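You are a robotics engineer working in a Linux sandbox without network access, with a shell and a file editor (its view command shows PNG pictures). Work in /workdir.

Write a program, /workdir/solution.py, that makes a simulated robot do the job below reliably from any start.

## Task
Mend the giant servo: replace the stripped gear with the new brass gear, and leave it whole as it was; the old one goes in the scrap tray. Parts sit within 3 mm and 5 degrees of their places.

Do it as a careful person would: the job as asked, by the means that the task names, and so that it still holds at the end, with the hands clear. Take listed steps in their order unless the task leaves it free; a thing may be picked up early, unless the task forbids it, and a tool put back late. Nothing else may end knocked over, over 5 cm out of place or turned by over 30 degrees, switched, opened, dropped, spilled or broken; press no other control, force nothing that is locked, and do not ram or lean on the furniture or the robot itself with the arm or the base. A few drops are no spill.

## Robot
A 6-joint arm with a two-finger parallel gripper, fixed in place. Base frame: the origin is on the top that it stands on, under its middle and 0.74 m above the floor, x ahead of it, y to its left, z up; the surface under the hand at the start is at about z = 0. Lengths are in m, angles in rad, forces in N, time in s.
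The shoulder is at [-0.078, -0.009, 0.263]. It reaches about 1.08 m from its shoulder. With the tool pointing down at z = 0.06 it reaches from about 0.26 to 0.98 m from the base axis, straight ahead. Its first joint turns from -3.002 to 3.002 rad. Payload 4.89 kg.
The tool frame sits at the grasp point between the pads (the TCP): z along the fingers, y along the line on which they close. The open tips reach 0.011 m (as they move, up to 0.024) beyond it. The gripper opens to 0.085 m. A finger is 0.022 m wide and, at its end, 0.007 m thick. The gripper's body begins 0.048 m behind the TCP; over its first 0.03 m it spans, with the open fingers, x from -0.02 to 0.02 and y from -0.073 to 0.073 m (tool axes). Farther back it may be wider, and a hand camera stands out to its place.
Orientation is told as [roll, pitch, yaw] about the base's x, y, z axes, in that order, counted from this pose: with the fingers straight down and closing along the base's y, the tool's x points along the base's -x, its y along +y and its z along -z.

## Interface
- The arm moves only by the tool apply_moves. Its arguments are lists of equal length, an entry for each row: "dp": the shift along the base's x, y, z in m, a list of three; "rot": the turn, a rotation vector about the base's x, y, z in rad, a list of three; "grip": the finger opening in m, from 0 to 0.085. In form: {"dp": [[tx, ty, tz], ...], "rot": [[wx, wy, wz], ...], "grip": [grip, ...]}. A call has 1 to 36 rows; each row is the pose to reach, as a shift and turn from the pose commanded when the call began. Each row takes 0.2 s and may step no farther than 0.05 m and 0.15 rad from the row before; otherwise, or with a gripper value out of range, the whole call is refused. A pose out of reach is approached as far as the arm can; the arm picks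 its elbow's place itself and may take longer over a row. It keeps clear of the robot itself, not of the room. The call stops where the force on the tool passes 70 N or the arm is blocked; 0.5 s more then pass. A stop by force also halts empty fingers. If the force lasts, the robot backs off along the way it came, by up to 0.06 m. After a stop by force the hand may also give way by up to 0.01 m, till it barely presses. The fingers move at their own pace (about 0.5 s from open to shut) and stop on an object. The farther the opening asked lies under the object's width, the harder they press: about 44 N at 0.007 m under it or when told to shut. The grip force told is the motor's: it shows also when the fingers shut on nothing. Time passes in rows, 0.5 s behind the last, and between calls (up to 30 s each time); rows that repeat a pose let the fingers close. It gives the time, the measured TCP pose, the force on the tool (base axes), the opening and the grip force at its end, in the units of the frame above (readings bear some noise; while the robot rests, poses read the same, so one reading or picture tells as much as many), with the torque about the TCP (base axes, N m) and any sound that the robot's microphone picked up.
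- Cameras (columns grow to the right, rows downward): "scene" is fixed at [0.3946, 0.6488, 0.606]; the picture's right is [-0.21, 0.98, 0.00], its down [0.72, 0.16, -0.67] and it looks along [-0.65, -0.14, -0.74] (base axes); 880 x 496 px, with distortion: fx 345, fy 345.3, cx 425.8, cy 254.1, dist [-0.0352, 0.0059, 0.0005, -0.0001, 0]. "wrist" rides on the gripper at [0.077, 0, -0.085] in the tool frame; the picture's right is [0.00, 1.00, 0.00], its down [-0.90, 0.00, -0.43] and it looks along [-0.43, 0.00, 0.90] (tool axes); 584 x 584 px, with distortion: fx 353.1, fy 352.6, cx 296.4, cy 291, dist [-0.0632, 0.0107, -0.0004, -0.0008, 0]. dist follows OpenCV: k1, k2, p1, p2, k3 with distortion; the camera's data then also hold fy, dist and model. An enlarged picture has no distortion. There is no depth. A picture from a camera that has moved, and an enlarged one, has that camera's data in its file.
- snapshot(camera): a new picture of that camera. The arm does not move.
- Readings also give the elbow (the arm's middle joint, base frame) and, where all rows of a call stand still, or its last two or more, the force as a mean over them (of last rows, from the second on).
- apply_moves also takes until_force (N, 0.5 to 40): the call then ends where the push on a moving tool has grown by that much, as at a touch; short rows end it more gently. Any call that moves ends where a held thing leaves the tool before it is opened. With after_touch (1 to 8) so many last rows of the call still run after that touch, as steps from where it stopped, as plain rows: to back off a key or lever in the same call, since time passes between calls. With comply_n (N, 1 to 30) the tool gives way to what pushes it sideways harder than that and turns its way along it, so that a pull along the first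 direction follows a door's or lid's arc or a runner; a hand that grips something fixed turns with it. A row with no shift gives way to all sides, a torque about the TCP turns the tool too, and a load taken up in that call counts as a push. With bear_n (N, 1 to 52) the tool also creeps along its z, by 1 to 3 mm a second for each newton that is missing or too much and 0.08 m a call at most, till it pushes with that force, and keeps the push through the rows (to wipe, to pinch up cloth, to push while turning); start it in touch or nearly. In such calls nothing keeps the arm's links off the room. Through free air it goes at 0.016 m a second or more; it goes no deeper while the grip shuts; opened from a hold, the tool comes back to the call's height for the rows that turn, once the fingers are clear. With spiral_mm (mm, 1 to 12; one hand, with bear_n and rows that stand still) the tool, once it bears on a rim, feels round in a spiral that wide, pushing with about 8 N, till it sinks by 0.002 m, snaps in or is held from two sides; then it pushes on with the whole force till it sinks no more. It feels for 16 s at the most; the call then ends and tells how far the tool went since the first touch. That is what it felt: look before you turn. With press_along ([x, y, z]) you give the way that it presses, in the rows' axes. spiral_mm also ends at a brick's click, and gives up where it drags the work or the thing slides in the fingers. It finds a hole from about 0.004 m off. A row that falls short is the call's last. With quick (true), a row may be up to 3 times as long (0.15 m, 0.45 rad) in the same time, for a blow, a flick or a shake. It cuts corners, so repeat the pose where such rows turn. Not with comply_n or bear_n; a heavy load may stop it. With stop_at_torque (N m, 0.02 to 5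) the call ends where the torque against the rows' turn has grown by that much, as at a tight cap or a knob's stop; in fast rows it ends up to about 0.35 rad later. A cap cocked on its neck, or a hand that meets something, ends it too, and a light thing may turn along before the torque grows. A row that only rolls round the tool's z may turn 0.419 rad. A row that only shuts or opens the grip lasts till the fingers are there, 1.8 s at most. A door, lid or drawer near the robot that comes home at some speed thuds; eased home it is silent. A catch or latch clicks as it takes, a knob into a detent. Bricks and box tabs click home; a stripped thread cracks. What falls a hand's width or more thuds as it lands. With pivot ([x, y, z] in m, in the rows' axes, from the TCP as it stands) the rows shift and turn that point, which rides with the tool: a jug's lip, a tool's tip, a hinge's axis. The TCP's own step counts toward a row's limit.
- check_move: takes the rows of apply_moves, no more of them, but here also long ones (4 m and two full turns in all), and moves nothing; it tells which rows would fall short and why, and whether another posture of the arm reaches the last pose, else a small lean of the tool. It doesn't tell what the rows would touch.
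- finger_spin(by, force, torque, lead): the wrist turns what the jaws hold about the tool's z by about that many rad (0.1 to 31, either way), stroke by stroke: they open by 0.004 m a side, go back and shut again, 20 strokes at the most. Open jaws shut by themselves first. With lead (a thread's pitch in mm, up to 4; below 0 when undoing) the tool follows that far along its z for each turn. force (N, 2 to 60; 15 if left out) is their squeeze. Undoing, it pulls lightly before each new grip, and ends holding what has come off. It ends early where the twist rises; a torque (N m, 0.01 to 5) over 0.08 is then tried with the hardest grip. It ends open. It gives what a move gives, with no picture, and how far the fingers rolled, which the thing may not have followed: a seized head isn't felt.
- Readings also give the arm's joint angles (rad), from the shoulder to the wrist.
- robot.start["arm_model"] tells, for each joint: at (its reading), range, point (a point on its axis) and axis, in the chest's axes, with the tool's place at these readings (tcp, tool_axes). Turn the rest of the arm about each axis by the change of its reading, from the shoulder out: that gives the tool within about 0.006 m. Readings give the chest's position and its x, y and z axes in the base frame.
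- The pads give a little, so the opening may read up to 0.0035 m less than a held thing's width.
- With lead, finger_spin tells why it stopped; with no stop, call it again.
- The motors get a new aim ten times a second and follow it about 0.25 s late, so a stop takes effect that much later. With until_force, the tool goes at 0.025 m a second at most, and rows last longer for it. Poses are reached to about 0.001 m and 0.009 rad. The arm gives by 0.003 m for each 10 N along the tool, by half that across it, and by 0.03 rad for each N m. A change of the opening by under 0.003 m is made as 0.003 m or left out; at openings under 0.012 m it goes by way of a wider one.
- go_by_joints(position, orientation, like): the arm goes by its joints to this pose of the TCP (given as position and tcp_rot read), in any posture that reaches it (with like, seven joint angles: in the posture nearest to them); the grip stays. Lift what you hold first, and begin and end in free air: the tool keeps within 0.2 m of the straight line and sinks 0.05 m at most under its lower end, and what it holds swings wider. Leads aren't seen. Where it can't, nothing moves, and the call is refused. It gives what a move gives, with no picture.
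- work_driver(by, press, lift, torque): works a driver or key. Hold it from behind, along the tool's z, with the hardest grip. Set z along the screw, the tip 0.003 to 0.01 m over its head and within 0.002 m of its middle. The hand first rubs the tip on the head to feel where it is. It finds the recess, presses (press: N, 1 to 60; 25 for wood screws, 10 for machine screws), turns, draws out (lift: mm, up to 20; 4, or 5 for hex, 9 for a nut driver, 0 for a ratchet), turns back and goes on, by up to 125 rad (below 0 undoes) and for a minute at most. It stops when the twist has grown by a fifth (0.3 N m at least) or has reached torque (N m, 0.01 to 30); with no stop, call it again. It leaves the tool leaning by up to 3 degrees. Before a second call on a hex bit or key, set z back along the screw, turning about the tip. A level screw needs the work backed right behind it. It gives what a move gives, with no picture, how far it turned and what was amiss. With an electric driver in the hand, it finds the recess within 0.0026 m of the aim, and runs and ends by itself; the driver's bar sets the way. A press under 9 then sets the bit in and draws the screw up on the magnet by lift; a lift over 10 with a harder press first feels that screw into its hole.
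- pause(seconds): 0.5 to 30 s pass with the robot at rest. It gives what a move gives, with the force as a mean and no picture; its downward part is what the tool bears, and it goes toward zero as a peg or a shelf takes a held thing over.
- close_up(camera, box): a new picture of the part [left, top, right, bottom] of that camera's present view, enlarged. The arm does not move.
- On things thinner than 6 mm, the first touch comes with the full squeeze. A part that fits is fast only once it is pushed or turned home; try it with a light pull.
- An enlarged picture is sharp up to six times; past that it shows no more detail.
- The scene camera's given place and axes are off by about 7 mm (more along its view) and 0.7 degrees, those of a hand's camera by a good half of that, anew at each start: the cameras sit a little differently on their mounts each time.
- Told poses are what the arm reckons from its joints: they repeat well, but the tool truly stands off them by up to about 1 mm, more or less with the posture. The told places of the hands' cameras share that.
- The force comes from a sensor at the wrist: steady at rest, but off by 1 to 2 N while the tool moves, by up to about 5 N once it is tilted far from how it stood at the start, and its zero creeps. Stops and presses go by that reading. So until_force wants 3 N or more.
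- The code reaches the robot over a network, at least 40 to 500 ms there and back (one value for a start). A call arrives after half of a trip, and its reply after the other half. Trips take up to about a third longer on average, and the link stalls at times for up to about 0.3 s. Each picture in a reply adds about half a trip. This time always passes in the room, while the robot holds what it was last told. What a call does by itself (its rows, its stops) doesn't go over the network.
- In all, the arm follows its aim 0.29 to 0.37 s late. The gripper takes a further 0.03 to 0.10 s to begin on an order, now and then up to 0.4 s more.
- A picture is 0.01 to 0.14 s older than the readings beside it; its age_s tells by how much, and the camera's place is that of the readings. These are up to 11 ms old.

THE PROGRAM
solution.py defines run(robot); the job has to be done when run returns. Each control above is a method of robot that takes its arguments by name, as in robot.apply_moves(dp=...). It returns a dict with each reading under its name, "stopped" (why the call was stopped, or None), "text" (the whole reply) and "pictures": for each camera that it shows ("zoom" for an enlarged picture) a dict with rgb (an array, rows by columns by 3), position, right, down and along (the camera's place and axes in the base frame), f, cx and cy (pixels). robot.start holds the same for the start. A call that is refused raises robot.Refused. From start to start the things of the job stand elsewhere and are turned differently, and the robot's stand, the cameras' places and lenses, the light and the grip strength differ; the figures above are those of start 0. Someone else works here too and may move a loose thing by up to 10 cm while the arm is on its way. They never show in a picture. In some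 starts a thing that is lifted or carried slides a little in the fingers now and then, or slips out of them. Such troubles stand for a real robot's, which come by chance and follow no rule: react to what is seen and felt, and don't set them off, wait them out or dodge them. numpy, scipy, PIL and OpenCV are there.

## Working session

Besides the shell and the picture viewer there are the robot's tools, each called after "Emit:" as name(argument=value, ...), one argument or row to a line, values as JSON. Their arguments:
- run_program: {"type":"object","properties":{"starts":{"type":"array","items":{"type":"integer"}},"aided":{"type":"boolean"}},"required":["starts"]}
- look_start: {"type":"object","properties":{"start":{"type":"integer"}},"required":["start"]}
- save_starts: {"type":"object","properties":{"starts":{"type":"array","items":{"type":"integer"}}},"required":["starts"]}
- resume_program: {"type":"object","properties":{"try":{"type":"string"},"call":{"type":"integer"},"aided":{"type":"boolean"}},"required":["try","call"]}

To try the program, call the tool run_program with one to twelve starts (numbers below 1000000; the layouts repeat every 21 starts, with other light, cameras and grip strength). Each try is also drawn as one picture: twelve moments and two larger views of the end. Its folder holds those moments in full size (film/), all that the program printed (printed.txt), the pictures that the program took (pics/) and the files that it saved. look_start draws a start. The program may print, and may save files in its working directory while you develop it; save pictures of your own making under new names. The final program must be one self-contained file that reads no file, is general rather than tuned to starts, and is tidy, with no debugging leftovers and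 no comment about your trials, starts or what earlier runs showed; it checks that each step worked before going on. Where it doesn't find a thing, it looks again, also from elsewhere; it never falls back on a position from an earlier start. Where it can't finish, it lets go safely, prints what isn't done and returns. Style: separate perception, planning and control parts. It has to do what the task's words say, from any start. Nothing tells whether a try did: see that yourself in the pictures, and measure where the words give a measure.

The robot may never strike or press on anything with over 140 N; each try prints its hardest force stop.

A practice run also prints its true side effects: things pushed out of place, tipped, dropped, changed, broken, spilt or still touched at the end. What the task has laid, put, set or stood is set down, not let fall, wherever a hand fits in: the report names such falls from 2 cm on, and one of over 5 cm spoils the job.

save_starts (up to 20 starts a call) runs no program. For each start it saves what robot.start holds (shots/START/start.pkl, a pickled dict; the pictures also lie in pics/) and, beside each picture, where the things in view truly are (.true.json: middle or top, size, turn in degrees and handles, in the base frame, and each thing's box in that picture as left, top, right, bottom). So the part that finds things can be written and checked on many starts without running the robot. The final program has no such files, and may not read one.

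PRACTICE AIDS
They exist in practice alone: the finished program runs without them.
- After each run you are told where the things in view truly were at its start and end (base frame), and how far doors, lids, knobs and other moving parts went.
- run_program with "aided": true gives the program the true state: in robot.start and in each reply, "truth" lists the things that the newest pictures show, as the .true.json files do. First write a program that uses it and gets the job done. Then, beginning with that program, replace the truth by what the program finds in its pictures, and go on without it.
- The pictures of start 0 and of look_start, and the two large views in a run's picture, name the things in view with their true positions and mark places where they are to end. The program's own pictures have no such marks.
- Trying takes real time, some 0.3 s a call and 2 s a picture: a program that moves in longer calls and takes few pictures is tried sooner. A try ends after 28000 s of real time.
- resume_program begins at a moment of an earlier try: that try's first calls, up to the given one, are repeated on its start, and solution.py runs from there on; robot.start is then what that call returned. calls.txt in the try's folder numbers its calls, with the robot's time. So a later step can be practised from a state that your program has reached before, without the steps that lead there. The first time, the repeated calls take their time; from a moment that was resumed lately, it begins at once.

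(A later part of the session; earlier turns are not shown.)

```bash
cd /workdir/dev; cat src/5_detect.py
```

```text
def match(view, shape, guesses, radius, blur, covers=()):
    """Slides each guess sideways to where it fits best; (score, pose) pairs, the best first."""
    matches = []
    for pose in guesses:
        scale = view.scale(pose.p)
        shift, score = best_shift(view, shape, pose, radius * scale, max(1, round(blur * scale)), covers)
        anchor = pose(shape.points.mean(0))
        matches.append((score, pose.shifted(view.at_height(view.project(anchor) + shift, anchor[2]) - anchor)))
    return sorted(matches, key=lambda item: -item[0])


def refine(views, shape, pose, spread, reach, covers=(), axes=np.eye(3)):
    """Fits a pose to the edges within reach. spread is for shifts along and turns about the given axes."""
    def moved(x):
        return Pose(pose.p + axes @ x[:3], turn(axes @ x[3:]) @ pose.R)

    pixels = reach * views[0].scale(pose.p)
    x, met = adjust(lambda x: [(view, view.pose, shape, moved(x), covers) for view in views], spread,
                    [max(2.0, pixels * share) for share in (1, 0.8, 0.6, 0.45, 0.3, 0.2, 0.2)])
    return float(np.mean(met)), moved(x)


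def spun(pose, span, step):
    """The pose turned about its axis in steps over a span."""
    count = int(np.ceil(span / step))
    return [pose @ Pose(R=turn_z(angle)) for angle in (np.arange(count) - count // 2) * span / count]


def find_part(view, part, guess, radius, spread, covers=(), axes=np.eye(3)):
    """The share of its edges met and the pose of a part within a radius of a guess, turned most like the guess."""
    blur, guesses = 0.012 * part.radius, spun(guess, part.period, 3 * DEG)
    results = []
    for _, pose in match(view, part.plain, guesses, radius, 2 * blur, covers if radius < 0.015 else ())[:3]:
        if part.plain is not part.shape:
            pose = refine([view], part.plain, pose, spread, 1 * MM, covers, axes)[1]
            pose = match(view, part.shape, spun(pose, 2 * np.pi, part.period + 1e-9), 0.4 * MM, blur, covers)[0][1]
        results.append(refine([view], part.shape, pose, spread, 6 * blur, covers, axes))
    met, pose = max(results, key=lambda item: item[0])
    spin = (guess.inverse() @ pose).yaw
    return met, pose @ Pose(R=turn_z(wrap(spin, part.period) - spin))


def find_resting(view, part, guess, radius, covers):
    """The share of its edges met and the pose of a part that stands within a radius of a guess."""
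    met, pose = find_part(view, part, guess, radius, (0.003, 0.003, 0.002, 0.005, 0.005, 0.1), covers)
    if part in (OLD_GEAR, NEW_GEAR) and is_brass(view, part, pose) != (part is NEW_GEAR):
        return 0.0, pose
    return met, pose


def find_held(view, part, held):
    """The share of its edges met and the pose in the tool frame of a part that may have slid in the fingers."""
    spread, results = (0.003, 0.0005, 0.003, 0.02, 0.1, 0.1), []
    band = Pose(held((0, 0, np.mean(part.band))))
    for pitch in np.array([0, 10, -10, 20, -20, 32, -32]) * DEG:
        guess = view.tool @ band @ Pose(R=turn((0, pitch, 0))) @ band.inverse() @ held
        results.append(find_part(view, part, guess, 0.007, spread, axes=view.tool.R))
        if results[-1][0] > 0.5:
            break
    met, pose = max(results, key=lambda item: item[0])
    ray = unit(pose.p - view.pose.p)
    depth_doubt = np.clip((view.tool(held.p) - pose.p) @ ray, -0.6 * MM, 0.6 * MM)
    return met, view.tool.inverse() @ pose.shifted(ray * depth_doubt)


def colour_mask(rgb, colour):
    r, g, b = np.moveaxis(cv2.GaussianBlur(rgb, (0, 0), 0.8) + 8, -1, 0)
    if colour == "teal":
        return (g > 1.35 * r) & (b > 1.15 * r) & (g > 0.9 * b) & (b > 0.7 * g) & (g > 35)
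    if colour == "red":
        return (r > 1.33 * g) & (r > 1.33 * b) & (g < 1.3 * b) & (r > 40)
    return (g > 1.35 * b) & (r > 1.35 * b) & (r > 0.95 * g) & (r < 1.6 * g) & (g > 40)


def blobs(mask, smallest):
    """(area, middle) of the mask's blobs in pixels, the largest first."""
    _, _, stats, middles = cv2.connectedComponentsWithStats(mask.astype(np.uint8))
    found = [(area, middle) for area, middle in zip(stats[1:, cv2.CC_STAT_AREA], middles[1:]) if area >= smallest]
    return sorted(found, key=lambda item: -item[0])


def without_specks(mask, smallest):
    _, labels, stats, _ = cv2.connectedComponentsWithStats(mask.astype(np.uint8))
    return (mask > 0) & (stats[:, cv2.CC_STAT_AREA] >= smallest)[labels]


def silhouette(view, bodies, margin=0):
    """The pixels that the bodies cover."""
    mask = np.zeros(view.size[::-1], np.uint8)
    for shape, pose in bodies:
        for skin in shape.skins(1.0):
            corners = np.clip(view.project(pose(skin)), -1e4, 1e4)
            cv2.fillConvexPoly(mask, cv2.convexHull(np.rint(corners).astype(np.int32)), 1)
    return cv2.dilate(mask, disc(margin)) > 0


def disc(radius):
    return cv2.getStructuringElement(cv2.MORPH_ELLIPSE, (2 * int(radius) + 1,) * 2)


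def colour_spots(view, colour, z, smallest, largest):
    """Where patches of a colour lie, if at a height z, whose area is within bounds there."""
    spots = [(area, view.at_height(middle, z)) for area, middle in blobs(colour_mask(view.rgb, colour), 12)]
    return [spot for area, spot in spots if smallest < area / view.scale(spot) ** 2 < largest]


def is_brass(view, part, pose):
    """Whether a gear is deep yellow somewhere; glare may wash out most of it."""
    r, g, b = (view.gradients(1)[2] - 32)[silhouette(view, [(part.shape, pose)])].T
    return (b < 0.68 * np.minimum(r, g)).sum() > 0.05 * len(b)


def find_servo(view, spot):
    """The share of its edges met and the rough pose of a whole servo whose cover shows toward a spot."""
    guesses = [Pose(view.at_height(view.project(spot), z + 0.07) - 0.07 * UP, turn_z(yaw * DEG))
               for z in (-0.09, -0.06, -0.03, 0.0, 0.03) for yaw in range(0, 360, 9)]
    pose = match(view, WHOLE_SERVO, guesses, 0.035, 1.8 * MM)[0][1]
    return refine([view], WHOLE_SERVO, pose, (0.02, 0.02, 0.02, 1e-4, 1e-4, 0.1), 5 * MM)


def calibrate(views, servo, mount):
    """Finds the camera's true pose on the tool, the error of the tool's tilt and the servo's pose, all at once."""
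    spread = np.array([0.004, 0.004, 0.007, 0.008, 0.008, 0.008, 0.002, 0.002, 0.01, 0.01, 0.02, 0.03])

    def unpack(x):
        return mount.nudged(x[:6]), turn((x[6], x[7], 0)), Pose(servo.p + x[8:11], turn_z(x[11]) @ servo.R)

    def scene(x):
        camera, lean, pose = unpack(x)
        return [(view, view.tool.leaned(lean) @ camera, WHOLE_SERVO, pose, ()) for view in views]

    marks, seen = WHOLE_SERVO.points[::25], []
    for view in views:
        guesses = [servo.shifted(unit(view.pose.p - servo.p) * depth) for depth in (-0.012, 0, 0.012)]
        pose = match(view, WHOLE_SERVO, guesses, 0.025, 1.0 * MM)[0][1]
        pose = refine([view], WHOLE_SERVO, pose, (0.01, 0.01, 0.01, 0.01, 0.01, 0.05), 3 * MM)[1]
        seen.append(view.project(pose(marks)))

    def misses(x):
        return np.concatenate([x] + [(view.project(pose(marks), camera) - pixels).ravel() for
                                     (view, camera, _, pose, _), pixels in zip(scene(x * spread), seen)])

    rough = least_squares(misses, np.zeros(len(spread)), loss="soft_l1").x * spread
    x, met = adjust(lambda x: scene(rough + x), spread, (6, 4, 3, 2, 2, 2))
    return (*unpack(rough + x), min(met))


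def find_tray(view, table, covers=()):
    """How well the red tray fits (0 to 1) and its pose; the pose is None where nothing like it shows."""
    red = colour_mask(view.rgb, "red")
    shows = ~silhouette(view, [*view.covers, *covers])
    results = []
    for spot in colour_spots(view, "red", table + 0.012, 0.002, 0.016):
        guesses = [Pose((*spot[:2], table), turn_z(yaw * DEG)) for yaw in range(0, 180, 5)]
        for _, pose in match(view, TRAY, guesses, 0.04, 2 * MM, covers)[:6]:
            pose = refine([view], TRAY, pose, (0.01, 0.01, 1e-4, 1e-4, 1e-4, 0.1), 4 * MM, covers)[1]
            inside = silhouette(view, [(TRAY, pose)]) & shows
            around = silhouette(view, [(TRAY, pose)], 0.02 * view.scale(spot)) & shows
            whole = max((inside | around & red).sum(), 0.005 * view.scale(spot) ** 2)
            results.append(((inside & red).sum() / whole, pose))
    return max(results, key=lambda item: item[0], default=(0.0, None))


class TableMap:
    """What is bare table around the servo, and how high the unknown things on it may be."""
    CELL, HALF = 0.002, 200
    STEEPEST, LOWEST, TALLEST = 2.5, 0.012, 0.28

    def __init__(self, servo):
        self.origin = servo.p - (self.CELL * self.HALF, self.CELL * self.HALF, 0)
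        steps = np.arange(2 * self.HALF + 1) * self.CELL
        self.points = self.origin + np.stack(np.meshgrid(steps, steps, [0.0]), -1)[:, :, 0]
        self.bare = np.zeros(self.points.shape[:2], bool)
        self.explained = np.zeros_like(self.bare)
        self.depth = self.room = None

    def update(self, view, known):
        """Reads a wide view. Bare table is smooth, of one tint, and all of one piece with the known bodies."""
        pixels = view.project(self.points)

        def read(mask):
            return sample(mask.astype(np.uint8), pixels) > 0

        gx, gy, level = view.gradients(1)
        rough = sample(np.sqrt(((gx ** 2 + gy ** 2) / level ** 2).mean(2)), pixels)
        colour = sample(np.log(level - 20), pixels)
        steep = unit(view.pose.p - self.points)[..., 2] > 0.6
        seen = view.contains(pixels, 3) & steep & ~read(silhouette(view, view.covers, 8))
        explained = seen & read(silhouette(view, known, 3 + 0.003 * view.f / (view.pose.p - self.origin)[2]))
        open_table = seen & ~explained
        usual = open_table & self.bare
        if usual.sum() < 1000:
            usual = open_table & (np.linalg.norm(self.points - self.points[self.HALF, self.HALF], axis=-1) < 0.13)
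        if usual.sum() < 200:
            return
        colour -= np.median(colour[usual], 0)
        shade = colour.mean(2)
        tint = np.linalg.norm(colour - shade[..., None], axis=2)
        smooth = rough < max(0.065, 4 * np.median(rough[usual]))
        bare = ~without_specks(~(open_table & smooth & (tint < 0.09) & (shade > -0.9) & (shade < 0.6)), 30)
        bare = np.where(seen, cv2.morphologyEx(bare.astype(np.uint8), cv2.MORPH_OPEN, disc(2)) > 0, self.bare)
        self.explained = np.where(seen, explained, self.explained)
        _, labels = cv2.connectedComponents((bare | self.explained).astype(np.uint8))
        self.bare = bare & (labels == np.bincount(labels[bare], minlength=1).argmax())
        unknown = cv2.morphologyEx((~self.bare & ~self.explained).astype(np.uint8), cv2.MORPH_OPEN, disc(2))
        unknown = without_specks(unknown, 40).astype(np.uint8)
        self.depth = self._distance(unknown) - self._distance(1 - unknown)
        self.room = self._distance(cv2.morphologyEx(self.bare.astype(np.uint8), cv2.MORPH_CLOSE, disc(2)))

    def _distance(self, mask):
        return cv2.distanceTransform(mask, cv2.DIST_L2, 5) * self.CELL

    def cells(self, points):
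        index = np.clip(np.rint((points[..., :2] - self.origin[:2]) / self.CELL).astype(int), 0, 2 * self.HALF)
        return index[..., 1], index[..., 0]

    def things(self, smallest, largest):
        """The middles of the unknown things that stand alone and have an area within bounds."""
        return [self.origin + (*middle * self.CELL, 0) for area, middle in blobs(self.depth > 0, 1)
                if smallest < area * self.CELL ** 2 < largest]

    def clearance(self, points):
        """How far the points stay from the unknown things, taken as heaps with steep sides."""
        depth, z = self.depth[self.cells(points)], points[:, 2] - self.origin[2]
        slope = (z - self.LOWEST - self.STEEPEST * depth) / np.hypot(1, self.STEEPEST)
        return np.max([-depth, slope, z - self.TALLEST], 0).min()


class Bench:
    """What is known of the table: the servo, the tray, where each part lies, and a map of the rest."""

    def __init__(self, servo):
        self.servo, self.table, self.tray = servo, servo.p[2], None
        self.seats = {part: servo @ part.seat for part in (HORN, COVER, OUTPUT_GEAR, OLD_GEAR, NEW_GEAR)}
        self.places = {part: seat for part, seat in self.seats.items() if part is not NEW_GEAR}
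        self.map = TableMap(servo)

    def bodies(self, but=None):
        fixed = [(CASE, self.servo)] + ([(TRAY, self.tray)] if self.tray else [])
        return fixed + [(part.shape, pose) for part, pose in self.places.items() if part is not but]

    def seated(self, part):
        if part not in self.places:
            return False
        error = self.seats[part].inverse() @ self.places[part]
        return np.linalg.norm(error.p) < 0.002 and error.tilt < 3 * DEG

    def on_table(self, part):
        return part in self.places and abs(self.places[part].p[2] - self.table) < 0.003

    def in_tray(self, part):
        if part not in self.places or self.tray is None:
            return False
        return (np.abs(self.tray.inverse()(part.middle(self.places[part]))) < (0.048, 0.033, 0.022)).all()
```

```bash
cd /workdir/dev; cat src/6_plan.py src/7_control.py
```

```text
# ======================================================================= Planning

DOWN = np.diag([-1.0, 1.0, -1.0])
CARRY_HEIGHT = 0.135      # of the TCP over the table; a held part then clears the servo
SURVEY_HEIGHT = 0.33
FINGER_WIDTH = 0.022


class Trouble(Exception):
    """A step did not work out."""


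class Stuck(Trouble):
    """A step did not work out, and trying it again would not help."""


def tool_axes(yaw, pitch=0.0):
    """The tool's axes with the fingers down, pitched about the line on which they close."""
    return turn_z(yaw) @ turn((0, pitch, 0)) @ DOWN


def tool_yaw(tool):
    return Pose(R=tool.R @ DOWN).yaw


class Kinematics:
    """The arm's joints, in the posture that it starts in."""
    MARGIN = 0.2

    def __init__(self, start):
        model = start["arm_model"]
        chest = Pose(start["chest position"], np.array(start["chest axes"]).T)
        limits = np.array(model["range"])
        moving = limits[:, 1] > limits[:, 0]
        self.low, self.high = (limits[moving] + (self.MARGIN, -self.MARGIN)).T
        self.at = np.array(model["at"])[moving]
        self.points, self.axes = chest(model["point"])[moving], unit(np.array(model["axis"])[moving] @ chest.R.T)
        self.home = chest @ Pose(model["tcp"], Rotation.from_matrix(np.array(model["tool_axes"]).T).as_matrix())

    def _forward(self, angles):
        frame, points, axes = Pose(), [], []
        for point, axis, R in zip(self.points, self.axes, turn(self.axes * (angles - self.at)[:, None])):
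            points.append(frame(point))
            axes.append(frame.R @ axis)
            frame = frame @ Pose(point - R @ point, R)
        tool = frame @ self.home
        return tool, np.c_[np.cross(axes, tool.p - points), 0.3 * np.array(axes)].T

    def outward(self, point):
        return unit((point - self.points[0]) * (1, 1, 0))

    def solve(self, goal):
        """The joint angles that put the tool at a goal, or None if it is out of reach."""
        a, b = self.outward(self.home.p), self.outward(goal.p)
        swing = np.arctan2(np.cross(a, b)[2], a @ b)
        angles = self.at.copy()
        angles[0] += swing * self.axes[0, 2]
        angles[-1] += wrap(tool_yaw(goal) - tool_yaw(self.home) - swing) * self.axes[-1, 2]
        for _ in range(20):
            tool, jacobian = self._forward(angles)
            error = np.r_[goal.p - tool.p, 0.3 * turn_vector(goal.R @ tool.R.T)]
            if np.linalg.norm(error) < 1e-4:
                angles[[0, -1]] = wrap(angles[[0, -1]])
                return angles if ((angles >= self.low) & (angles <= self.high)).all() else None
            step = np.linalg.solve(jacobian.T @ jacobian + 1e-5 * np.eye(len(angles)), jacobian.T @ error)
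            angles += step / max(1.0, np.abs(step).max() / 0.5)
            angles[1:-1] = np.clip(angles[1:-1], self.low[1:-1], self.high[1:-1])
        return None

    def reaches(self, *goals):
        return all(self.solve(goal) is not None for goal in goals)

    def way(self, start, goal, step, swing=0.13):
        """Poses along the straight line to a goal, turning the way round that the wrist can."""
        spin = wrap(tool_yaw(goal) - tool_yaw(start))
        ends = (self.solve(start), self.solve(goal)) if abs(spin) > 0.2 else (None,)
        if all(end is not None for end in ends):
            by_joints = (ends[1] - ends[0])[[0, -1]] @ self.axes[[0, -1], 2]
            spin = by_joints + wrap(spin - by_joints)
        rest = turn_vector((turn_z(spin) @ start.R).T @ goal.R)
        count = int(max(np.linalg.norm(goal.p - start.p) / step, (abs(spin) + np.linalg.norm(rest)) / swing)) + 1
        return [Pose(start.p + share * (goal.p - start.p), turn_z(share * spin) @ start.R @ turn(share * rest))
                for share in np.arange(1, count + 1) / count]

    def leanings(self, point):
        """Turns that lean the tool ever farther away from the base, which gains reach."""
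        return [turn(np.cross(self.outward(point), UP) * angle * DEG) for angle in range(0, 41, 5)]

    def view(self, point, height, yaw, pitch=0.0):
        """A reachable pose at a height over a point, with the fingers pointing at it."""
        for lean in self.leanings(point):
            R = lean @ tool_axes(yaw, pitch)
            tool = Pose(point + R[:, 2] * height / R[2, 2], R)
            if self.reaches(tool):
                return tool
        return None


class Planner:
    """Chooses poses of the tool. A load is (part, its pose in the tool frame), or None."""

    def __init__(self, kinematics, bench, heading):
        self.kinematics, self.bench, self.heading = kinematics, bench, heading

    def clearance(self, tool, gap, load=None, but=None):
        """How far the hand and its load stay from everything but the table and the given part."""
        points = [hand_shape(round(gap, 3)).surface, WRIST.surface]
        if load:
            points.append(load[1](load[0].shape.surface))
        points = tool(np.vstack(points))
        gaps = [self.bench.map.clearance(points)]
        low = points[points[:, 2] < self.bench.table + 0.11]
        if len(low):
            gaps += [shape.distance(pose.inverse()(low)).min() for shape, pose in self.bench.bodies(but)]
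        return min(gaps)

    def carrying(self, tool):
        return Pose((*tool.p[:2], max(tool.p[2], self.bench.table + CARRY_HEIGHT)), tool.R)

    def route(self, start, goal, gap, load):
        """The poses over a start and over a goal between which the hand passes clear of everything."""
        for height in np.arange(CARRY_HEIGHT, SURVEY_HEIGHT + 0.01, 0.04):
            ends = [pose.raised(max(0.0, self.bench.table + height - pose.p[2])) for pose in (start, goal)]
            way = self.kinematics.way(*ends, step=0.03, swing=0.3)
            least = min(0.01, self.clearance(start, gap, load), self.clearance(goal, gap, load)) - 0.002
            if all(self.clearance(tool, gap, load) > max(least, 0.0) for tool in way[:-1]):
                break
        return ends

    def view(self, point, height, gap, load=None, yaw=None):
        """A pose over a point of the table, no lower than a height, from which the camera sees it."""
        point = np.array([*point[:2], self.bench.table])
        for higher in (0.0, 0.05, 0.1, 0.2):
            for offset in (0, 0.5, -0.5, 1.0, -1.0, 1.5, -1.5):
                tool = self.kinematics.view(point, height + higher, (self.heading if yaw is None else yaw) + offset)
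                if tool is not None and self.clearance(tool, gap, load) > 0.01:
                    return tool
        raise Trouble("no free pose to look from")

    @staticmethod
    def grip(part, place, yaw, pitch=0.0):
        """The tool's pose for holding an upright part by its band."""
        R, band = tool_axes(yaw, pitch), np.mean(part.band)
        to_tips = (band - part.tips - FINGER_WIDTH / 2 * abs(np.sin(pitch))) / np.cos(pitch)
        return Pose(place((0, 0, band)) + R[:, 2] * (to_tips - tip_reach(part.width)), R)

    def square(self, part, place):
        """The yaw at which to hold a part so that it goes back as it was with the hand's usual heading."""
        return self.heading + (0.0 if part.any_turn else wrap(place.yaw - self.bench.seats[part].yaw))

    def choose_grip(self, part):
        """The yaw and pitch of the plainest grip on a part that the arm reaches and that has room."""
        place = self.bench.places[part]
        square = self.square(part, place)
        if self.bench.seated(part):
            return square, 0.0
        offsets = np.arange(-180, 180, 10 if part.round else 180) * DEG
        options = sorted((0.002 * abs(offset) + 0.012 * (offset != 0 and not part.any_turn)
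                          + 0.03 * abs(pitch) + 0.006 * (pitch != 0), square + offset, pitch)
                         for offset in offsets for pitch in np.array([0, 7, -7, 14, -14, 21, -21, 28, -28]) * DEG)
        best, best_cost = None, np.inf
        for cost, yaw, pitch in options:
            if cost >= best_cost:
                break
            tool = self.grip(part, place, yaw, pitch)
            room = self.clearance(tool, part.opening, but=part)
            cost += 3 * max(0.0, 0.004 - room)
            if room > -0.003 and cost < best_cost and self.kinematics.reaches(tool, self.carrying(tool)):
                best, best_cost = (yaw, pitch), cost
        if best is None:
            raise Trouble(f"no way to grip the {part.name}")
        return best

    def standing(self, load, point, yaw):
        """The tool's pose, near a yaw, that stands its load upright at a point."""
        return Pose(point, (Pose(R=tool_axes(yaw)) @ load[1]).upright().R) @ load[1].inverse()

    def fits(self, load, spot, tool):
        """Whether a part can be stood at a spot with the tool's pose and be taken from there again."""
        part, place = load[0], tool @ load[1]
        again = self.grip(part, place, self.square(part, place))
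        return (self.bench.map.room[self.bench.map.cells(spot)] > part.radius + 0.012
                and self.clearance(tool, part.opening, load) > 0.008
                and self.clearance(again, part.opening) > 0.008
                and self.kinematics.reaches(tool, self.carrying(tool), again.shifted(
                    0.02 * self.kinematics.outward(spot))))

    def choose_spot(self, load):
        """A roomy spot of bare table near the servo, and the tool's pose that stands the load there."""
        part, table_map = load[0], self.bench.map
        spots, room = table_map.points[::5, ::5].reshape(-1, 3), table_map.room[::5, ::5].ravel()
        for shape, pose in self.bench.bodies():
            room = np.minimum(room, shape.distance(pose.inverse()(spots + UP * 0.004)))
        away = np.linalg.norm(spots - self.bench.servo.p, axis=1)
        cost = away + 3 * np.maximum(0.0, part.radius + 0.04 - room) + 0.3 * (
            (spots - self.bench.servo.p) @ self.kinematics.outward(self.bench.servo.p))
        usable = np.flatnonzero((room > part.radius + 0.012) & (away < 0.26))
        for offset in (0, 0.8, -0.8, 1.6, -1.6):
            for spot in spots[usable[np.argsort(cost[usable])][:200]]:
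                tool = self.standing(load, spot, self.heading + offset)
                if self.fits(load, spot, tool):
                    return spot, tool
        raise Trouble(f"no free spot for the {part.name}")

    def into_tray(self, load):
        """The tool's pose that sets its load on the tray's floor, leaning no more than the reach demands."""
        part, tray = load[0], self.bench.tray
        spots = sorted(((x, y, 0.004) for x in (0, -0.014, 0.014, -0.027, 0.027) for y in (0, -0.012, 0.012)),
                       key=lambda spot: np.hypot(*spot[:2]))
        for lean in self.kinematics.leanings(tray.p):
            for spot in tray(spots):
                for offset in (0, 0.5, -0.5, 1.0, -1.0, 1.6, -1.6):
                    place = Pose(spot, lean @ (self.standing(load, spot, self.heading + offset) @ load[1]).R)
                    tool = place.raised(spot[2] - place(part.shape.surface)[:, 2].min()) @ load[1].inverse()
                    if not self.kinematics.reaches(tool, self.carrying(tool)):
                        break
                    if self.clearance(tool.raised(0.004), part.opening, load) > 0.003:
                        return tool
        raise Trouble("no way into the tray")

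    def into_seat(self, load):
        """The tool's pose that puts its load in its seat, or None if it is held too far askew for that."""
        part, held = load
        seat = self.bench.seats[part]
        yaw = (Pose(R=tool_axes(self.heading)) @ held).yaw
        tool = Pose(seat.p, turn_z(yaw + wrap(seat.yaw - yaw, part.period))) @ held.inverse()
        askew = np.linalg.norm(turn_vector(tool.R @ tool_axes(self.heading).T)) > 6 * DEG + part.period % np.pi / 2
        leans = Pose(R=tool.R @ DOWN).tilt > 6 * DEG
        return None if askew or leans or not self.kinematics.reaches(tool) else tool
# ======================================================================= Control

WIDEST = 0.085


class Dropped(Trouble):
    """The held part has left the fingers."""

    def __init__(self, part, pose):
        super().__init__(f"the {part.name} slipped out of the fingers")
        self.part, self.pose = part, pose


class Arm:
    """Moves the tool to poses in the base frame and keeps track of what it holds."""

    def __init__(self, robot):
        self.robot, self.reading = robot, robot.start
        self.kinematics = Kinematics(robot.start)
        self.lean = np.eye(3)
        self.opening = min(self.gap, WIDEST)
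        self.load = None
        self.sounds = ""
        self._aim = self.told

    @property
    def told(self):
        return Pose(self.reading["position"], Rotation.from_euler("xyz", self.reading["tcp_rot"]).as_matrix() @ DOWN)

    @property
    def pose(self):
        """The measured pose, with the error of the tool's tilt taken out."""
        return self.told.leaned(self.lean)

    @property
    def aim(self):
        return self._aim.leaned(self.lean)

    @property
    def gap(self):
        return self.reading["finger_gap"]

    @property
    def force(self):
        return np.array(self.reading["force"])

    def _send(self, poses, **options):
        start = self._aim
        self.reading = self.robot.apply_moves(
            dp=[(pose.p - start.p).tolist() for pose in poses],
            rot=[turn_vector(pose.R @ start.R.T).tolist() for pose in poses],
            grip=[self.opening] * len(poses), **options)
        self._aim = poses[-1]
        self.sounds += "".join(line for line in self.reading["text"].splitlines() if line.startswith("heard"))
        stop, told = self.reading["stopped"] or "", self.told
        touched = "as was asked" in stop
        if touched:
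            along = unit(poses[-1].p - start.p)
            nearest = min(poses, key=lambda pose: np.linalg.norm(pose.p - told.p))
            self._aim = Pose(start.p + along * ((told.p - start.p) @ along), nearest.R)
        error = self._aim.inverse() @ told
        astray = np.linalg.norm(error.p) > 0.015 or np.linalg.norm(turn_vector(error.R)) > 0.06
        if astray or (stop and not touched) or "spiral_mm" in options:
            self._aim = told
        self._check_load()
        if (astray or stop) and not touched and "spiral_mm" not in options:
            raise Trouble(f"the arm did not get there ({stop or 'out of reach'})")
        return touched

    def _check_load(self):
        if self.load and (self.gap < self.load[0].width - 0.004 or "left the tool" in (self.reading["stopped"] or "")):
            (part, held), self.load = self.load, None
            raise Dropped(part, self.pose @ held)

    def move(self, *goals, step=0.04, touch=None, rest=0):
        """Goes through the goals in straight lines, or until a touch of so many N; tells if there was one."""
        poses = [self._aim]
        for goal in goals:
            goal = goal.leaned(self.lean.T)
            if np.linalg.norm(goal.p - poses[-1].p) + np.linalg.norm(goal.R - poses[-1].R) > 1e-5:
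                poses += self.kinematics.way(poses[-1], goal, step)
        poses = poses[1:] + poses[-1:] * rest
        options = {"until_force": touch} if touch else {}
        return any(self._send(poses[first:first + 22], **options) for first in range(0, len(poses), 22))

    def lower(self, goal, touch, beyond=0.003):
        """Sinks gently to a little under a goal; tells how far over it there was a touch, or None."""
        if self.aim.p[2] > goal.p[2] + 0.012 and self.move(goal.raised(0.006), step=0.005, touch=touch + 2):
            return self.pose.p[2] - goal.p[2]
        return self.pose.p[2] - goal.p[2] if self.move(goal.raised(-beyond), step=0.002, touch=touch) else None

    def feel_for_hole(self):
        self._send([self._aim] * 10, bear_n=6, spiral_mm=3)

    def ease_off(self, free):
        """Comes up until the tool bears no more than the force that it read when it was free."""
        for _ in range(4):
            excess = (self.force - free)[2]
            if excess < 3:
                break
            self.move(self.aim.raised(0.0003 * excess), step=0.002, rest=1)

        self.opening = float(np.clip(opening, 0, WIDEST))
        self._send([self._aim])

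    def release(self, opening):
        self.load = None
        self.set_grip(opening)

    def wait(self, seconds):
        self.reading = self.robot.pause(seconds=seconds)
        self._check_load()


class Eye:
    """The hand camera."""

    def __init__(self, robot, arm):
        self.robot, self.arm = robot, arm
        self.lens = View(robot.start["pictures"]["wrist"])
        self.mount = arm.told.inverse() @ self.lens.pose

    def place(self, view):
        """Gives a view its pose from the tool's, and the hand as what covers it."""
        view.tool = self.arm.pose
        view.pose = view.tool @ self.mount
        view.covers = [(hand_shape(round(self.arm.gap, 4)), view.tool)]
        return view

    def wide(self):
        view = self.place(View(self.robot.snapshot(camera="wrist")["pictures"]["wrist"]))
        if self.arm.load:
            view.covers.append((self.arm.load[0].shape, view.tool @ self.arm.load[1]))
        return view

    def close(self, point, radius):
        """An enlarged view of what lies within a radius of a point."""
        camera = self.arm.pose @ self.mount
        half = np.clip(self.lens.f * radius / max(camera.inverse()(point)[2], 0.05), 49, self.lens.size.min() / 2 - 1)
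        middle = np.clip(self.lens.project(point, camera), half, self.lens.size - 1 - half)
        box = [int(side) for side in (*(middle - half), *(middle + half))]
        return self.place(View(self.robot.close_up(camera="wrist", box=box)["pictures"]["zoom"]))
```

```bash
cd /workdir/dev; cat src/8_job.py
```

```text
# ======================================================================= Job

OVER_EVERYTHING = 0.38
SURE = 0.42               # the share of a part's edges that has to be met
ATTEMPTS = 7


class Lookout:
    """Takes the hand to where it can see, and keeps the picture of the bench up to date."""

    def __init__(self, robot, arm):
        self.robot, self.arm, self.eye = robot, arm, Eye(robot, arm)
        self.bench = self.planner = None
        self.last_seen = {}

    def servo_hints(self):
        """Rough poses of what may be the servo: from the fixed camera first, then from looking round."""
        def ranked(view):
            found = [find_servo(view, spot) for spot in colour_spots(view, "teal", 0.04, 0.0005, 0.01)[:10]]
            return [pose for met, pose in sorted(found, key=lambda item: -item[0])[:2] if met > 0.3]

        post = self.arm.aim
        yield from ranked(View(self.robot.start["pictures"]["scene"]))
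        for angle in np.array([0, 60, 120, 180, -120, -60]) * DEG:
            tool = Pose(post.p, tool_axes(tool_yaw(post) + angle, -0.45))
            if self.arm.kinematics.reaches(tool):
                self.arm.move(tool, rest=1)
                yield from ranked(self.eye.wide())

    def find_servo(self):
        """Finds the servo, calibrates the hand camera on it and maps the table round it."""
        self.arm.move(self.arm.aim.raised(max(0.0, OVER_EVERYTHING - self.arm.aim.p[2])))
        self.arm.set_grip(WIDEST)
        for hint in self.servo_hints():
            point = hint.p * (1, 1, 0)
            tools = [self.arm.kinematics.view(point, SURVEY_HEIGHT, hint.yaw + flip) for flip in (0, np.pi)]
            if not any(tools):
                continue
            self.arm.move(tools[0] or tools[1], rest=1)
            wide = self.eye.wide()
            spots = colour_spots(wide, "teal", 0.04, 0.001, 0.008)
            for spot in sorted(spots, key=lambda spot: np.linalg.norm(spot - point))[:5]:
                met, servo = find_servo(self.eye.close(spot, 0.16), spot)
                if met > 0.6 and self.calibrate(servo, wide):
                    return
        raise Trouble("the servo is not to be seen")

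    def calibrate(self, servo, wide):
        kinematics = self.arm.kinematics
        flipped = not kinematics.reaches(Pose(servo((0, 0, 0.1)), tool_axes(servo.yaw)))
        heading = servo.yaw + np.pi * flipped
        self.adopt(servo, heading, wide)
        views, middle = [], servo((0, 0, 0.05))
        for offset, pitch in ((-1.2, 0), (1.2, 0), (0, -0.35), (0, 0.35), (0, 0)):
            tool = kinematics.view(middle, 0.105, heading + offset, pitch)
            if tool is not None and self.planner.clearance(tool, self.arm.gap) > 0.01:
                self.travel(tool)
                views.append(self.eye.close(middle, 0.075))
        if len(views) < 2:
            return False
        mount, lean, found, met = calibrate(views, servo, self.eye.mount)
        if met < 0.6:
            return False
        self.eye.mount, self.arm.lean = mount, lean
        wide.pose = wide.tool.leaned(lean) @ mount
        self.adopt(found, heading + wrap(found.yaw - servo.yaw), wide)
        return True

    def adopt(self, servo, heading, wide):
        self.bench = Bench(servo)
        self.planner = Planner(self.arm.kinematics, self.bench, heading)
        self.read_table(wide)

    def travel(self, goal):
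        """Goes up, across and, watching the force, down to a goal."""
        up, over = self.planner.route(self.arm.aim, goal, self.arm.gap, self.arm.load)
        self.arm.move(up, over, rest=2)
        if over.p[2] > goal.p[2] and self.arm.move(goal, step=0.005, touch=8, rest=1):
            raise Trouble("something is in the hand's way")

    def read_table(self, view):
        """Updates the map from a wide view; tells whether the tray showed in it."""
        others = [body for body in self.bench.bodies() if body[0] is not TRAY]
        fit, tray = find_tray(view, self.bench.table, others)
        if fit > 0.75:
            self.bench.tray = tray
        self.bench.map.update(view, self.bench.bodies())
        return fit > 0.75

    def survey(self, point, height=CARRY_HEIGHT, yaw=None):
        """Looks at the table round a point; returns the view and whether the tray showed in it."""
        self.travel(self.planner.view(point, height, self.arm.gap, self.arm.load, yaw))
        view = self.eye.wide()
        return view, self.read_table(view)

    def sight(self, part, guess, radius):
        """Looks closely for a part within a radius of a guess, and notes its place if it is there."""
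        view = self.eye.close(part.middle(guess), 1.3 * part.radius + radius)
        met, pose = find_resting(view, part, guess, radius, self.bench.bodies(but=part))
        if met > SURE:
            self.bench.places[part] = pose
        return met > SURE

    def search_spots(self, part, view, around):
        """Where a missing part may stand, the likeliest first."""
        area = np.pi * part.radius ** 2
        likely = self.bench.map.things(0.4 * area, 5 * area)
        if part.colour:
            likely += colour_spots(view, part.colour, self.bench.table + part.height / 2, 0.1 * area, 2 * area)
        steps = np.arange(-2, 3) * 0.08
        tiles = [around + (x, y, 0) for x in steps for y in steps]
        tiles = [tile for tile in tiles if self.bench.map.room[self.bench.map.cells(tile)] < 0.05]
        looked = []
        for spots in (likely, tiles):
            for spot in sorted(spots, key=lambda spot: np.linalg.norm(spot - around)):
                spot = np.array([*spot[:2], self.bench.table])
                fresh = all(np.linalg.norm(spot - other) > 0.025 for other in looked)
                if fresh and np.linalg.norm(spot - around) < 0.3 and view.contains(view.project(spot), 10):
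                    looked.append(spot)
                    yield spot

    def search(self, part):
        """Looks for a part that is not where it was, from one side after another."""
        if part in self.bench.places:
            self.last_seen[part] = self.bench.places.pop(part)
        last = self.last_seen.get(part, self.bench.servo).upright()
        around = np.array([*last.p[:2], self.bench.table])
        seat = self.bench.seats[part]
        for offset in (0, 1.3, -1.3):
            view, _ = self.survey(around, SURVEY_HEIGHT, self.planner.heading + offset)
            near_seat = part in self.last_seen and np.linalg.norm((seat.p - around)[:2]) < 0.05
            guesses = (Pose(spot, last.R) for spot in self.search_spots(part, view, around))
            if near_seat and self.sight(part, seat, 0.006) or any(self.sight(part, guess, 0.045) for guess in guesses):
                self.bench.map.update(view, self.bench.bodies())
                return
        raise Stuck(f"the {part.name} is not to be seen")

    def hover(self, part, grip):
        """The tool's pose over a grip, with the fingertips clear of the part."""
        return grip.raised(max(part.height + 0.016, 0.036 * self.bench.on_table(part)) - part.tips)

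    def locate(self, part):
        """Measures a part from just over it, with the fingers open; returns the tool's pose for gripping it."""
        for _ in range(4):
            if part not in self.bench.places:
                self.search(part)
            if not self.bench.seated(part):
                view, _ = self.survey(self.bench.places[part].p)
                if not self.sight(part, self.bench.places[part], 0.02):
                    self.search(part)
                    continue
                self.bench.map.update(view, self.bench.bodies())
            expected = self.bench.places[part]
            yaw, pitch = self.planner.choose_grip(part)
            self.arm.opening = part.opening
            self.travel(self.hover(part, self.planner.grip(part, expected, yaw, pitch)))
            if not self.sight(part, expected, 0.008):
                self.search(part)
                continue
            place = self.bench.places[part]
            turned = 0.0 if part.round else wrap(place.yaw - expected.yaw)
            if np.linalg.norm(place.p - expected.p) < 0.004 and abs(turned) < 5 * DEG:
                return self.planner.grip(part, place, yaw + turned, pitch)
        raise Trouble(f"the {part.name} does not stay where it was seen")

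    def locate_tray(self):
        around = (self.bench.tray or self.bench.servo).p
        for height, offset in ((CARRY_HEIGHT + 0.02, 0), (0.25, 0), (SURVEY_HEIGHT, 1.3), (SURVEY_HEIGHT, -1.3)):
            if self.survey(around, height, self.planner.heading + offset)[1]:
                return
        raise Trouble("the scrap tray is not to be seen")

    def measure_load(self):
        """Measures how the held part sits in the fingers; tells whether it could."""
        part, held = self.arm.load
        view = self.eye.close(part.middle(self.arm.pose @ held), 1.3 * part.radius + 0.009)
        met, held = find_held(view, part, held)
        if met > 0.8 * SURE:
            self.arm.load = part, held
        return met > 0.8 * SURE


class Job:
    def __init__(self, robot):
        self.arm = Arm(robot)
        self.look = Lookout(robot, self.arm)
        self.steps = [
            ("take off the horn disc", lambda: self.remove(HORN)),
            ("take off the gear cover", lambda: self.remove(COVER)),
            ("take out the output gear", lambda: self.remove(OUTPUT_GEAR)),
            ("put the stripped gear in the scrap tray", self.scrap),
            ("fit the brass gear", lambda: self.install(NEW_GEAR)),
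            ("put back the output gear", lambda: self.install(OUTPUT_GEAR)),
            ("put back the gear cover", lambda: self.install(COVER)),
            ("put back the horn disc", lambda: self.install(HORN)),
            ("see that the stripped gear is still in the tray", self.check_tray)]
        self.untouched = {HORN, OUTPUT_GEAR, OLD_GEAR}

    @property
    def bench(self):
        return self.look.bench

    @property
    def planner(self):
        return self.look.planner

    def note_turn(self, part):
        """Keeps how a part was turned in its seat, so that it or its spare goes back the same way."""
        if part in self.untouched and self.bench.seated(part):
            self.untouched.remove(part)
            seat = Pose(self.bench.seats[part].p, turn_z(self.bench.places[part].yaw))
            self.bench.seats[NEW_GEAR if part is OLD_GEAR else part] = seat

    def pick(self, part, grip):
        self.note_turn(part)
        self.arm.move(Pose((*grip.p[:2], self.arm.aim.p[2]), grip.R), step=0.004, rest=1)
        early = self.arm.lower(grip, touch=4, beyond=0.0)
        if early is not None:
            if early > 0.002:
                raise Trouble(f"the fingers met something over the {part.name}")
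            self.arm.move(self.arm.aim.raised(0.0007), rest=1)
        self.arm.set_grip(part.width - 0.012)
        if abs(self.arm.gap - part.width) > 0.0025:
            self.arm.set_grip(part.opening)
            raise Trouble(f"the fingers missed the {part.name}")
        seated = self.bench.seated(part)
        held = self.arm.pose.inverse() @ self.bench.places.pop(part)
        self.arm.load = part, held.shifted((0, -held((0, 0, np.mean(part.band)))[1], 0))
        start = self.arm.aim
        if (self.arm.move(start.raised(0.008), step=0.002, touch=30)
                or seated and self.arm.move(start.raised(part.engages + 0.005), step=0.005, touch=20)):
            self.let_go()
            raise Trouble(f"the {part.name} does not come free")

    def let_go(self):
        part, held = self.arm.load
        self.bench.places[part] = self.arm.pose @ held
        self.arm.release(part.opening)

    def confirm(self, part, place):
        """Backs the open hand away from a part just let go, and sees that it stands at a place."""
        self.arm.move(self.look.hover(part, self.arm.aim), step=0.01, rest=2)
        if not self.look.sight(part, place, 0.008):
            self.look.last_seen[part] = self.bench.places.pop(part)
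            raise Trouble(f"the {part.name} does not stand where it was put")

    def set_down(self, tool):
        self.arm.move(Pose((*tool.p[:2], self.arm.aim.p[2]), tool.R), step=0.004, rest=1)
        height = self.arm.lower(tool, touch=3, beyond=0.005)
        if height is None or height > 0.005:
            raise Trouble(f"the {self.arm.load[0].name} did not touch down where it should")
        self.let_go()

    def set_aside(self):
        """Stands the held part on a free spot of the table."""
        part = self.arm.load[0]
        ahead = turn_z(self.planner.heading) @ (part.radius + 0.02, 0, 0)
        for _ in range(4):
            spot, tool = self.planner.choose_spot(self.arm.load)
            self.look.survey(spot + ahead)
            if self.planner.fits(self.arm.load, spot, tool):
                break
        else:
            raise Trouble(f"no spot stays free for the {part.name}")
        self.look.travel(tool.raised(0.035))
        self.look.measure_load()
        self.set_down(self.planner.standing(self.arm.load, spot, tool_yaw(tool)))
        self.confirm(part, self.bench.places[part].upright())

    def remove(self, part):
        if not self.arm.load:
            grip = self.look.locate(part)
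            if self.bench.on_table(part):
                return
            self.pick(part, grip)
        self.set_aside()

    def scrap(self):
        if not self.arm.load:
            self.pick(OLD_GEAR, self.look.locate(OLD_GEAR))
        for _ in range(4):
            before = self.bench.tray
            self.look.locate_tray()
            if before and np.linalg.norm(before.p - self.bench.tray.p) < 0.01:
                break
        self.look.measure_load()
        tool = self.planner.into_tray(self.arm.load)
        self.look.travel(tool.raised(0.03))
        self.set_down(tool)
        if not self.seen_in_tray():
            raise Trouble("the stripped gear is not in the tray")

    def seen_in_tray(self):
        self.look.locate_tray()
        if self.look.sight(OLD_GEAR, self.bench.tray.raised(0.004), 0.045):
            return self.bench.in_tray(OLD_GEAR)
        return False

    def check_tray(self):
        if self.arm.load or not self.seen_in_tray():
            self.scrap()

    def install(self, part):
        if not self.arm.load:
            grip = self.look.locate(part)
            if self.bench.seated(part) and not part.push:
                return
            self.pick(part, grip)
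        if self.planner.into_seat(self.arm.load) is None:
            self.set_aside()
            self.pick(part, self.look.locate(part))
        self.insert(part)
        self.let_go()
        self.confirm(part, self.bench.seats[part])
        if not self.bench.seated(part):
            raise Trouble(f"the {part.name} does not sit in its place")

    def seat_pose(self):
        tool = self.planner.into_seat(self.arm.load)
        if tool is None:
            raise Trouble(f"the {self.arm.load[0].name} sits askew in the fingers")
        return tool

    def height_over_seat(self):
        part, held = self.arm.load
        return (self.arm.pose @ held).p[2] - self.bench.seats[part].p[2]

    def insert(self, part):
        """Slides the held part down into its seat, and feels for the way in if it stops short."""
        over = part.engages + 0.004
        self.look.travel(self.seat_pose().raised(over + 0.004))
        self.look.measure_load()
        tool = self.seat_pose()
        self.arm.move(tool.raised(over), step=0.002, rest=2)
        free, self.arm.sounds = self.arm.force, ""
        self.arm.lower(tool, touch=4)
        if self.goes_home(part, free):
            return
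        self.look.measure_load()
        if self.height_over_seat() > 0.002:
            self.arm.feel_for_hole()
            self.arm.ease_off(free)
            self.arm.lower(self.arm.aim.raised(-self.height_over_seat()), touch=4)
        if not self.goes_home(part, free):
            raise Trouble(f"the {part.name} did not go into its place")

    def goes_home(self, part, free):
        """Whether the held part is right down in its seat; one that snaps in is pressed until it is heard to."""
        self.arm.ease_off(free)
        if not part.push:
            return self.height_over_seat() < 0.002
        for force in (part.push, part.push + 8):
            if "snap" not in self.arm.sounds and self.height_over_seat() < 0.0035:
                self.arm.move(self.arm.aim.raised(-0.015), step=0.002, touch=force)
                self.arm.ease_off(free)
        return "snap" in self.arm.sounds

    def back_off(self, trouble):
        """Takes the hand up after a trouble, and notes where a dropped part went."""
        try:
            if isinstance(trouble, Dropped):
                self.look.last_seen[trouble.part] = trouble.pose
                self.arm.set_grip(trouble.part.opening)
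                self.arm.wait(1.5)
            self.arm.move(self.planner.carrying(self.arm.aim), step=0.005, touch=30)
        except Dropped as dropped:
            self.back_off(dropped)

    def persist(self, step):
        for attempt in range(1, ATTEMPTS + 1):
            try:
                return step()
            except Trouble as trouble:
                self.back_off(trouble)
                if attempt == ATTEMPTS or isinstance(trouble, Stuck):
                    raise
                print(f"Trying again, since {trouble}.")

    def withdraw(self):
        """Sets down whatever is still held and takes the hand up."""
        if self.arm.load:
            try:
                self.set_aside()
            except Trouble:
                if self.arm.load:
                    self.arm.move(self.arm.aim.raised(self.bench.table - self.arm.aim.p[2]), step=0.004, touch=3)
                    self.let_go()
        if self.bench:
            self.arm.move(self.planner.carrying(self.arm.aim), step=0.02)
            self.arm.move(self.planner.view(self.bench.servo.p, 0.22, self.arm.gap))

    def run(self):
        left = list(self.steps)
        try:
            self.look.find_servo()
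            while left:
                self.persist(left[0][1])
                left.pop(0)
        except (Trouble, self.arm.robot.Refused) as trouble:
            print(f"Stopped, since {trouble}. Not done: {'; '.join(name for name, _ in left)}.")
        try:
            self.withdraw()
        except (Trouble, self.arm.robot.Refused) as trouble:
            print(f"The hand is not clear, since {trouble}.")
        if not left:
            print("The servo is mended and the stripped gear is in the scrap tray.")


def run(robot):
    Job(robot).run()
```

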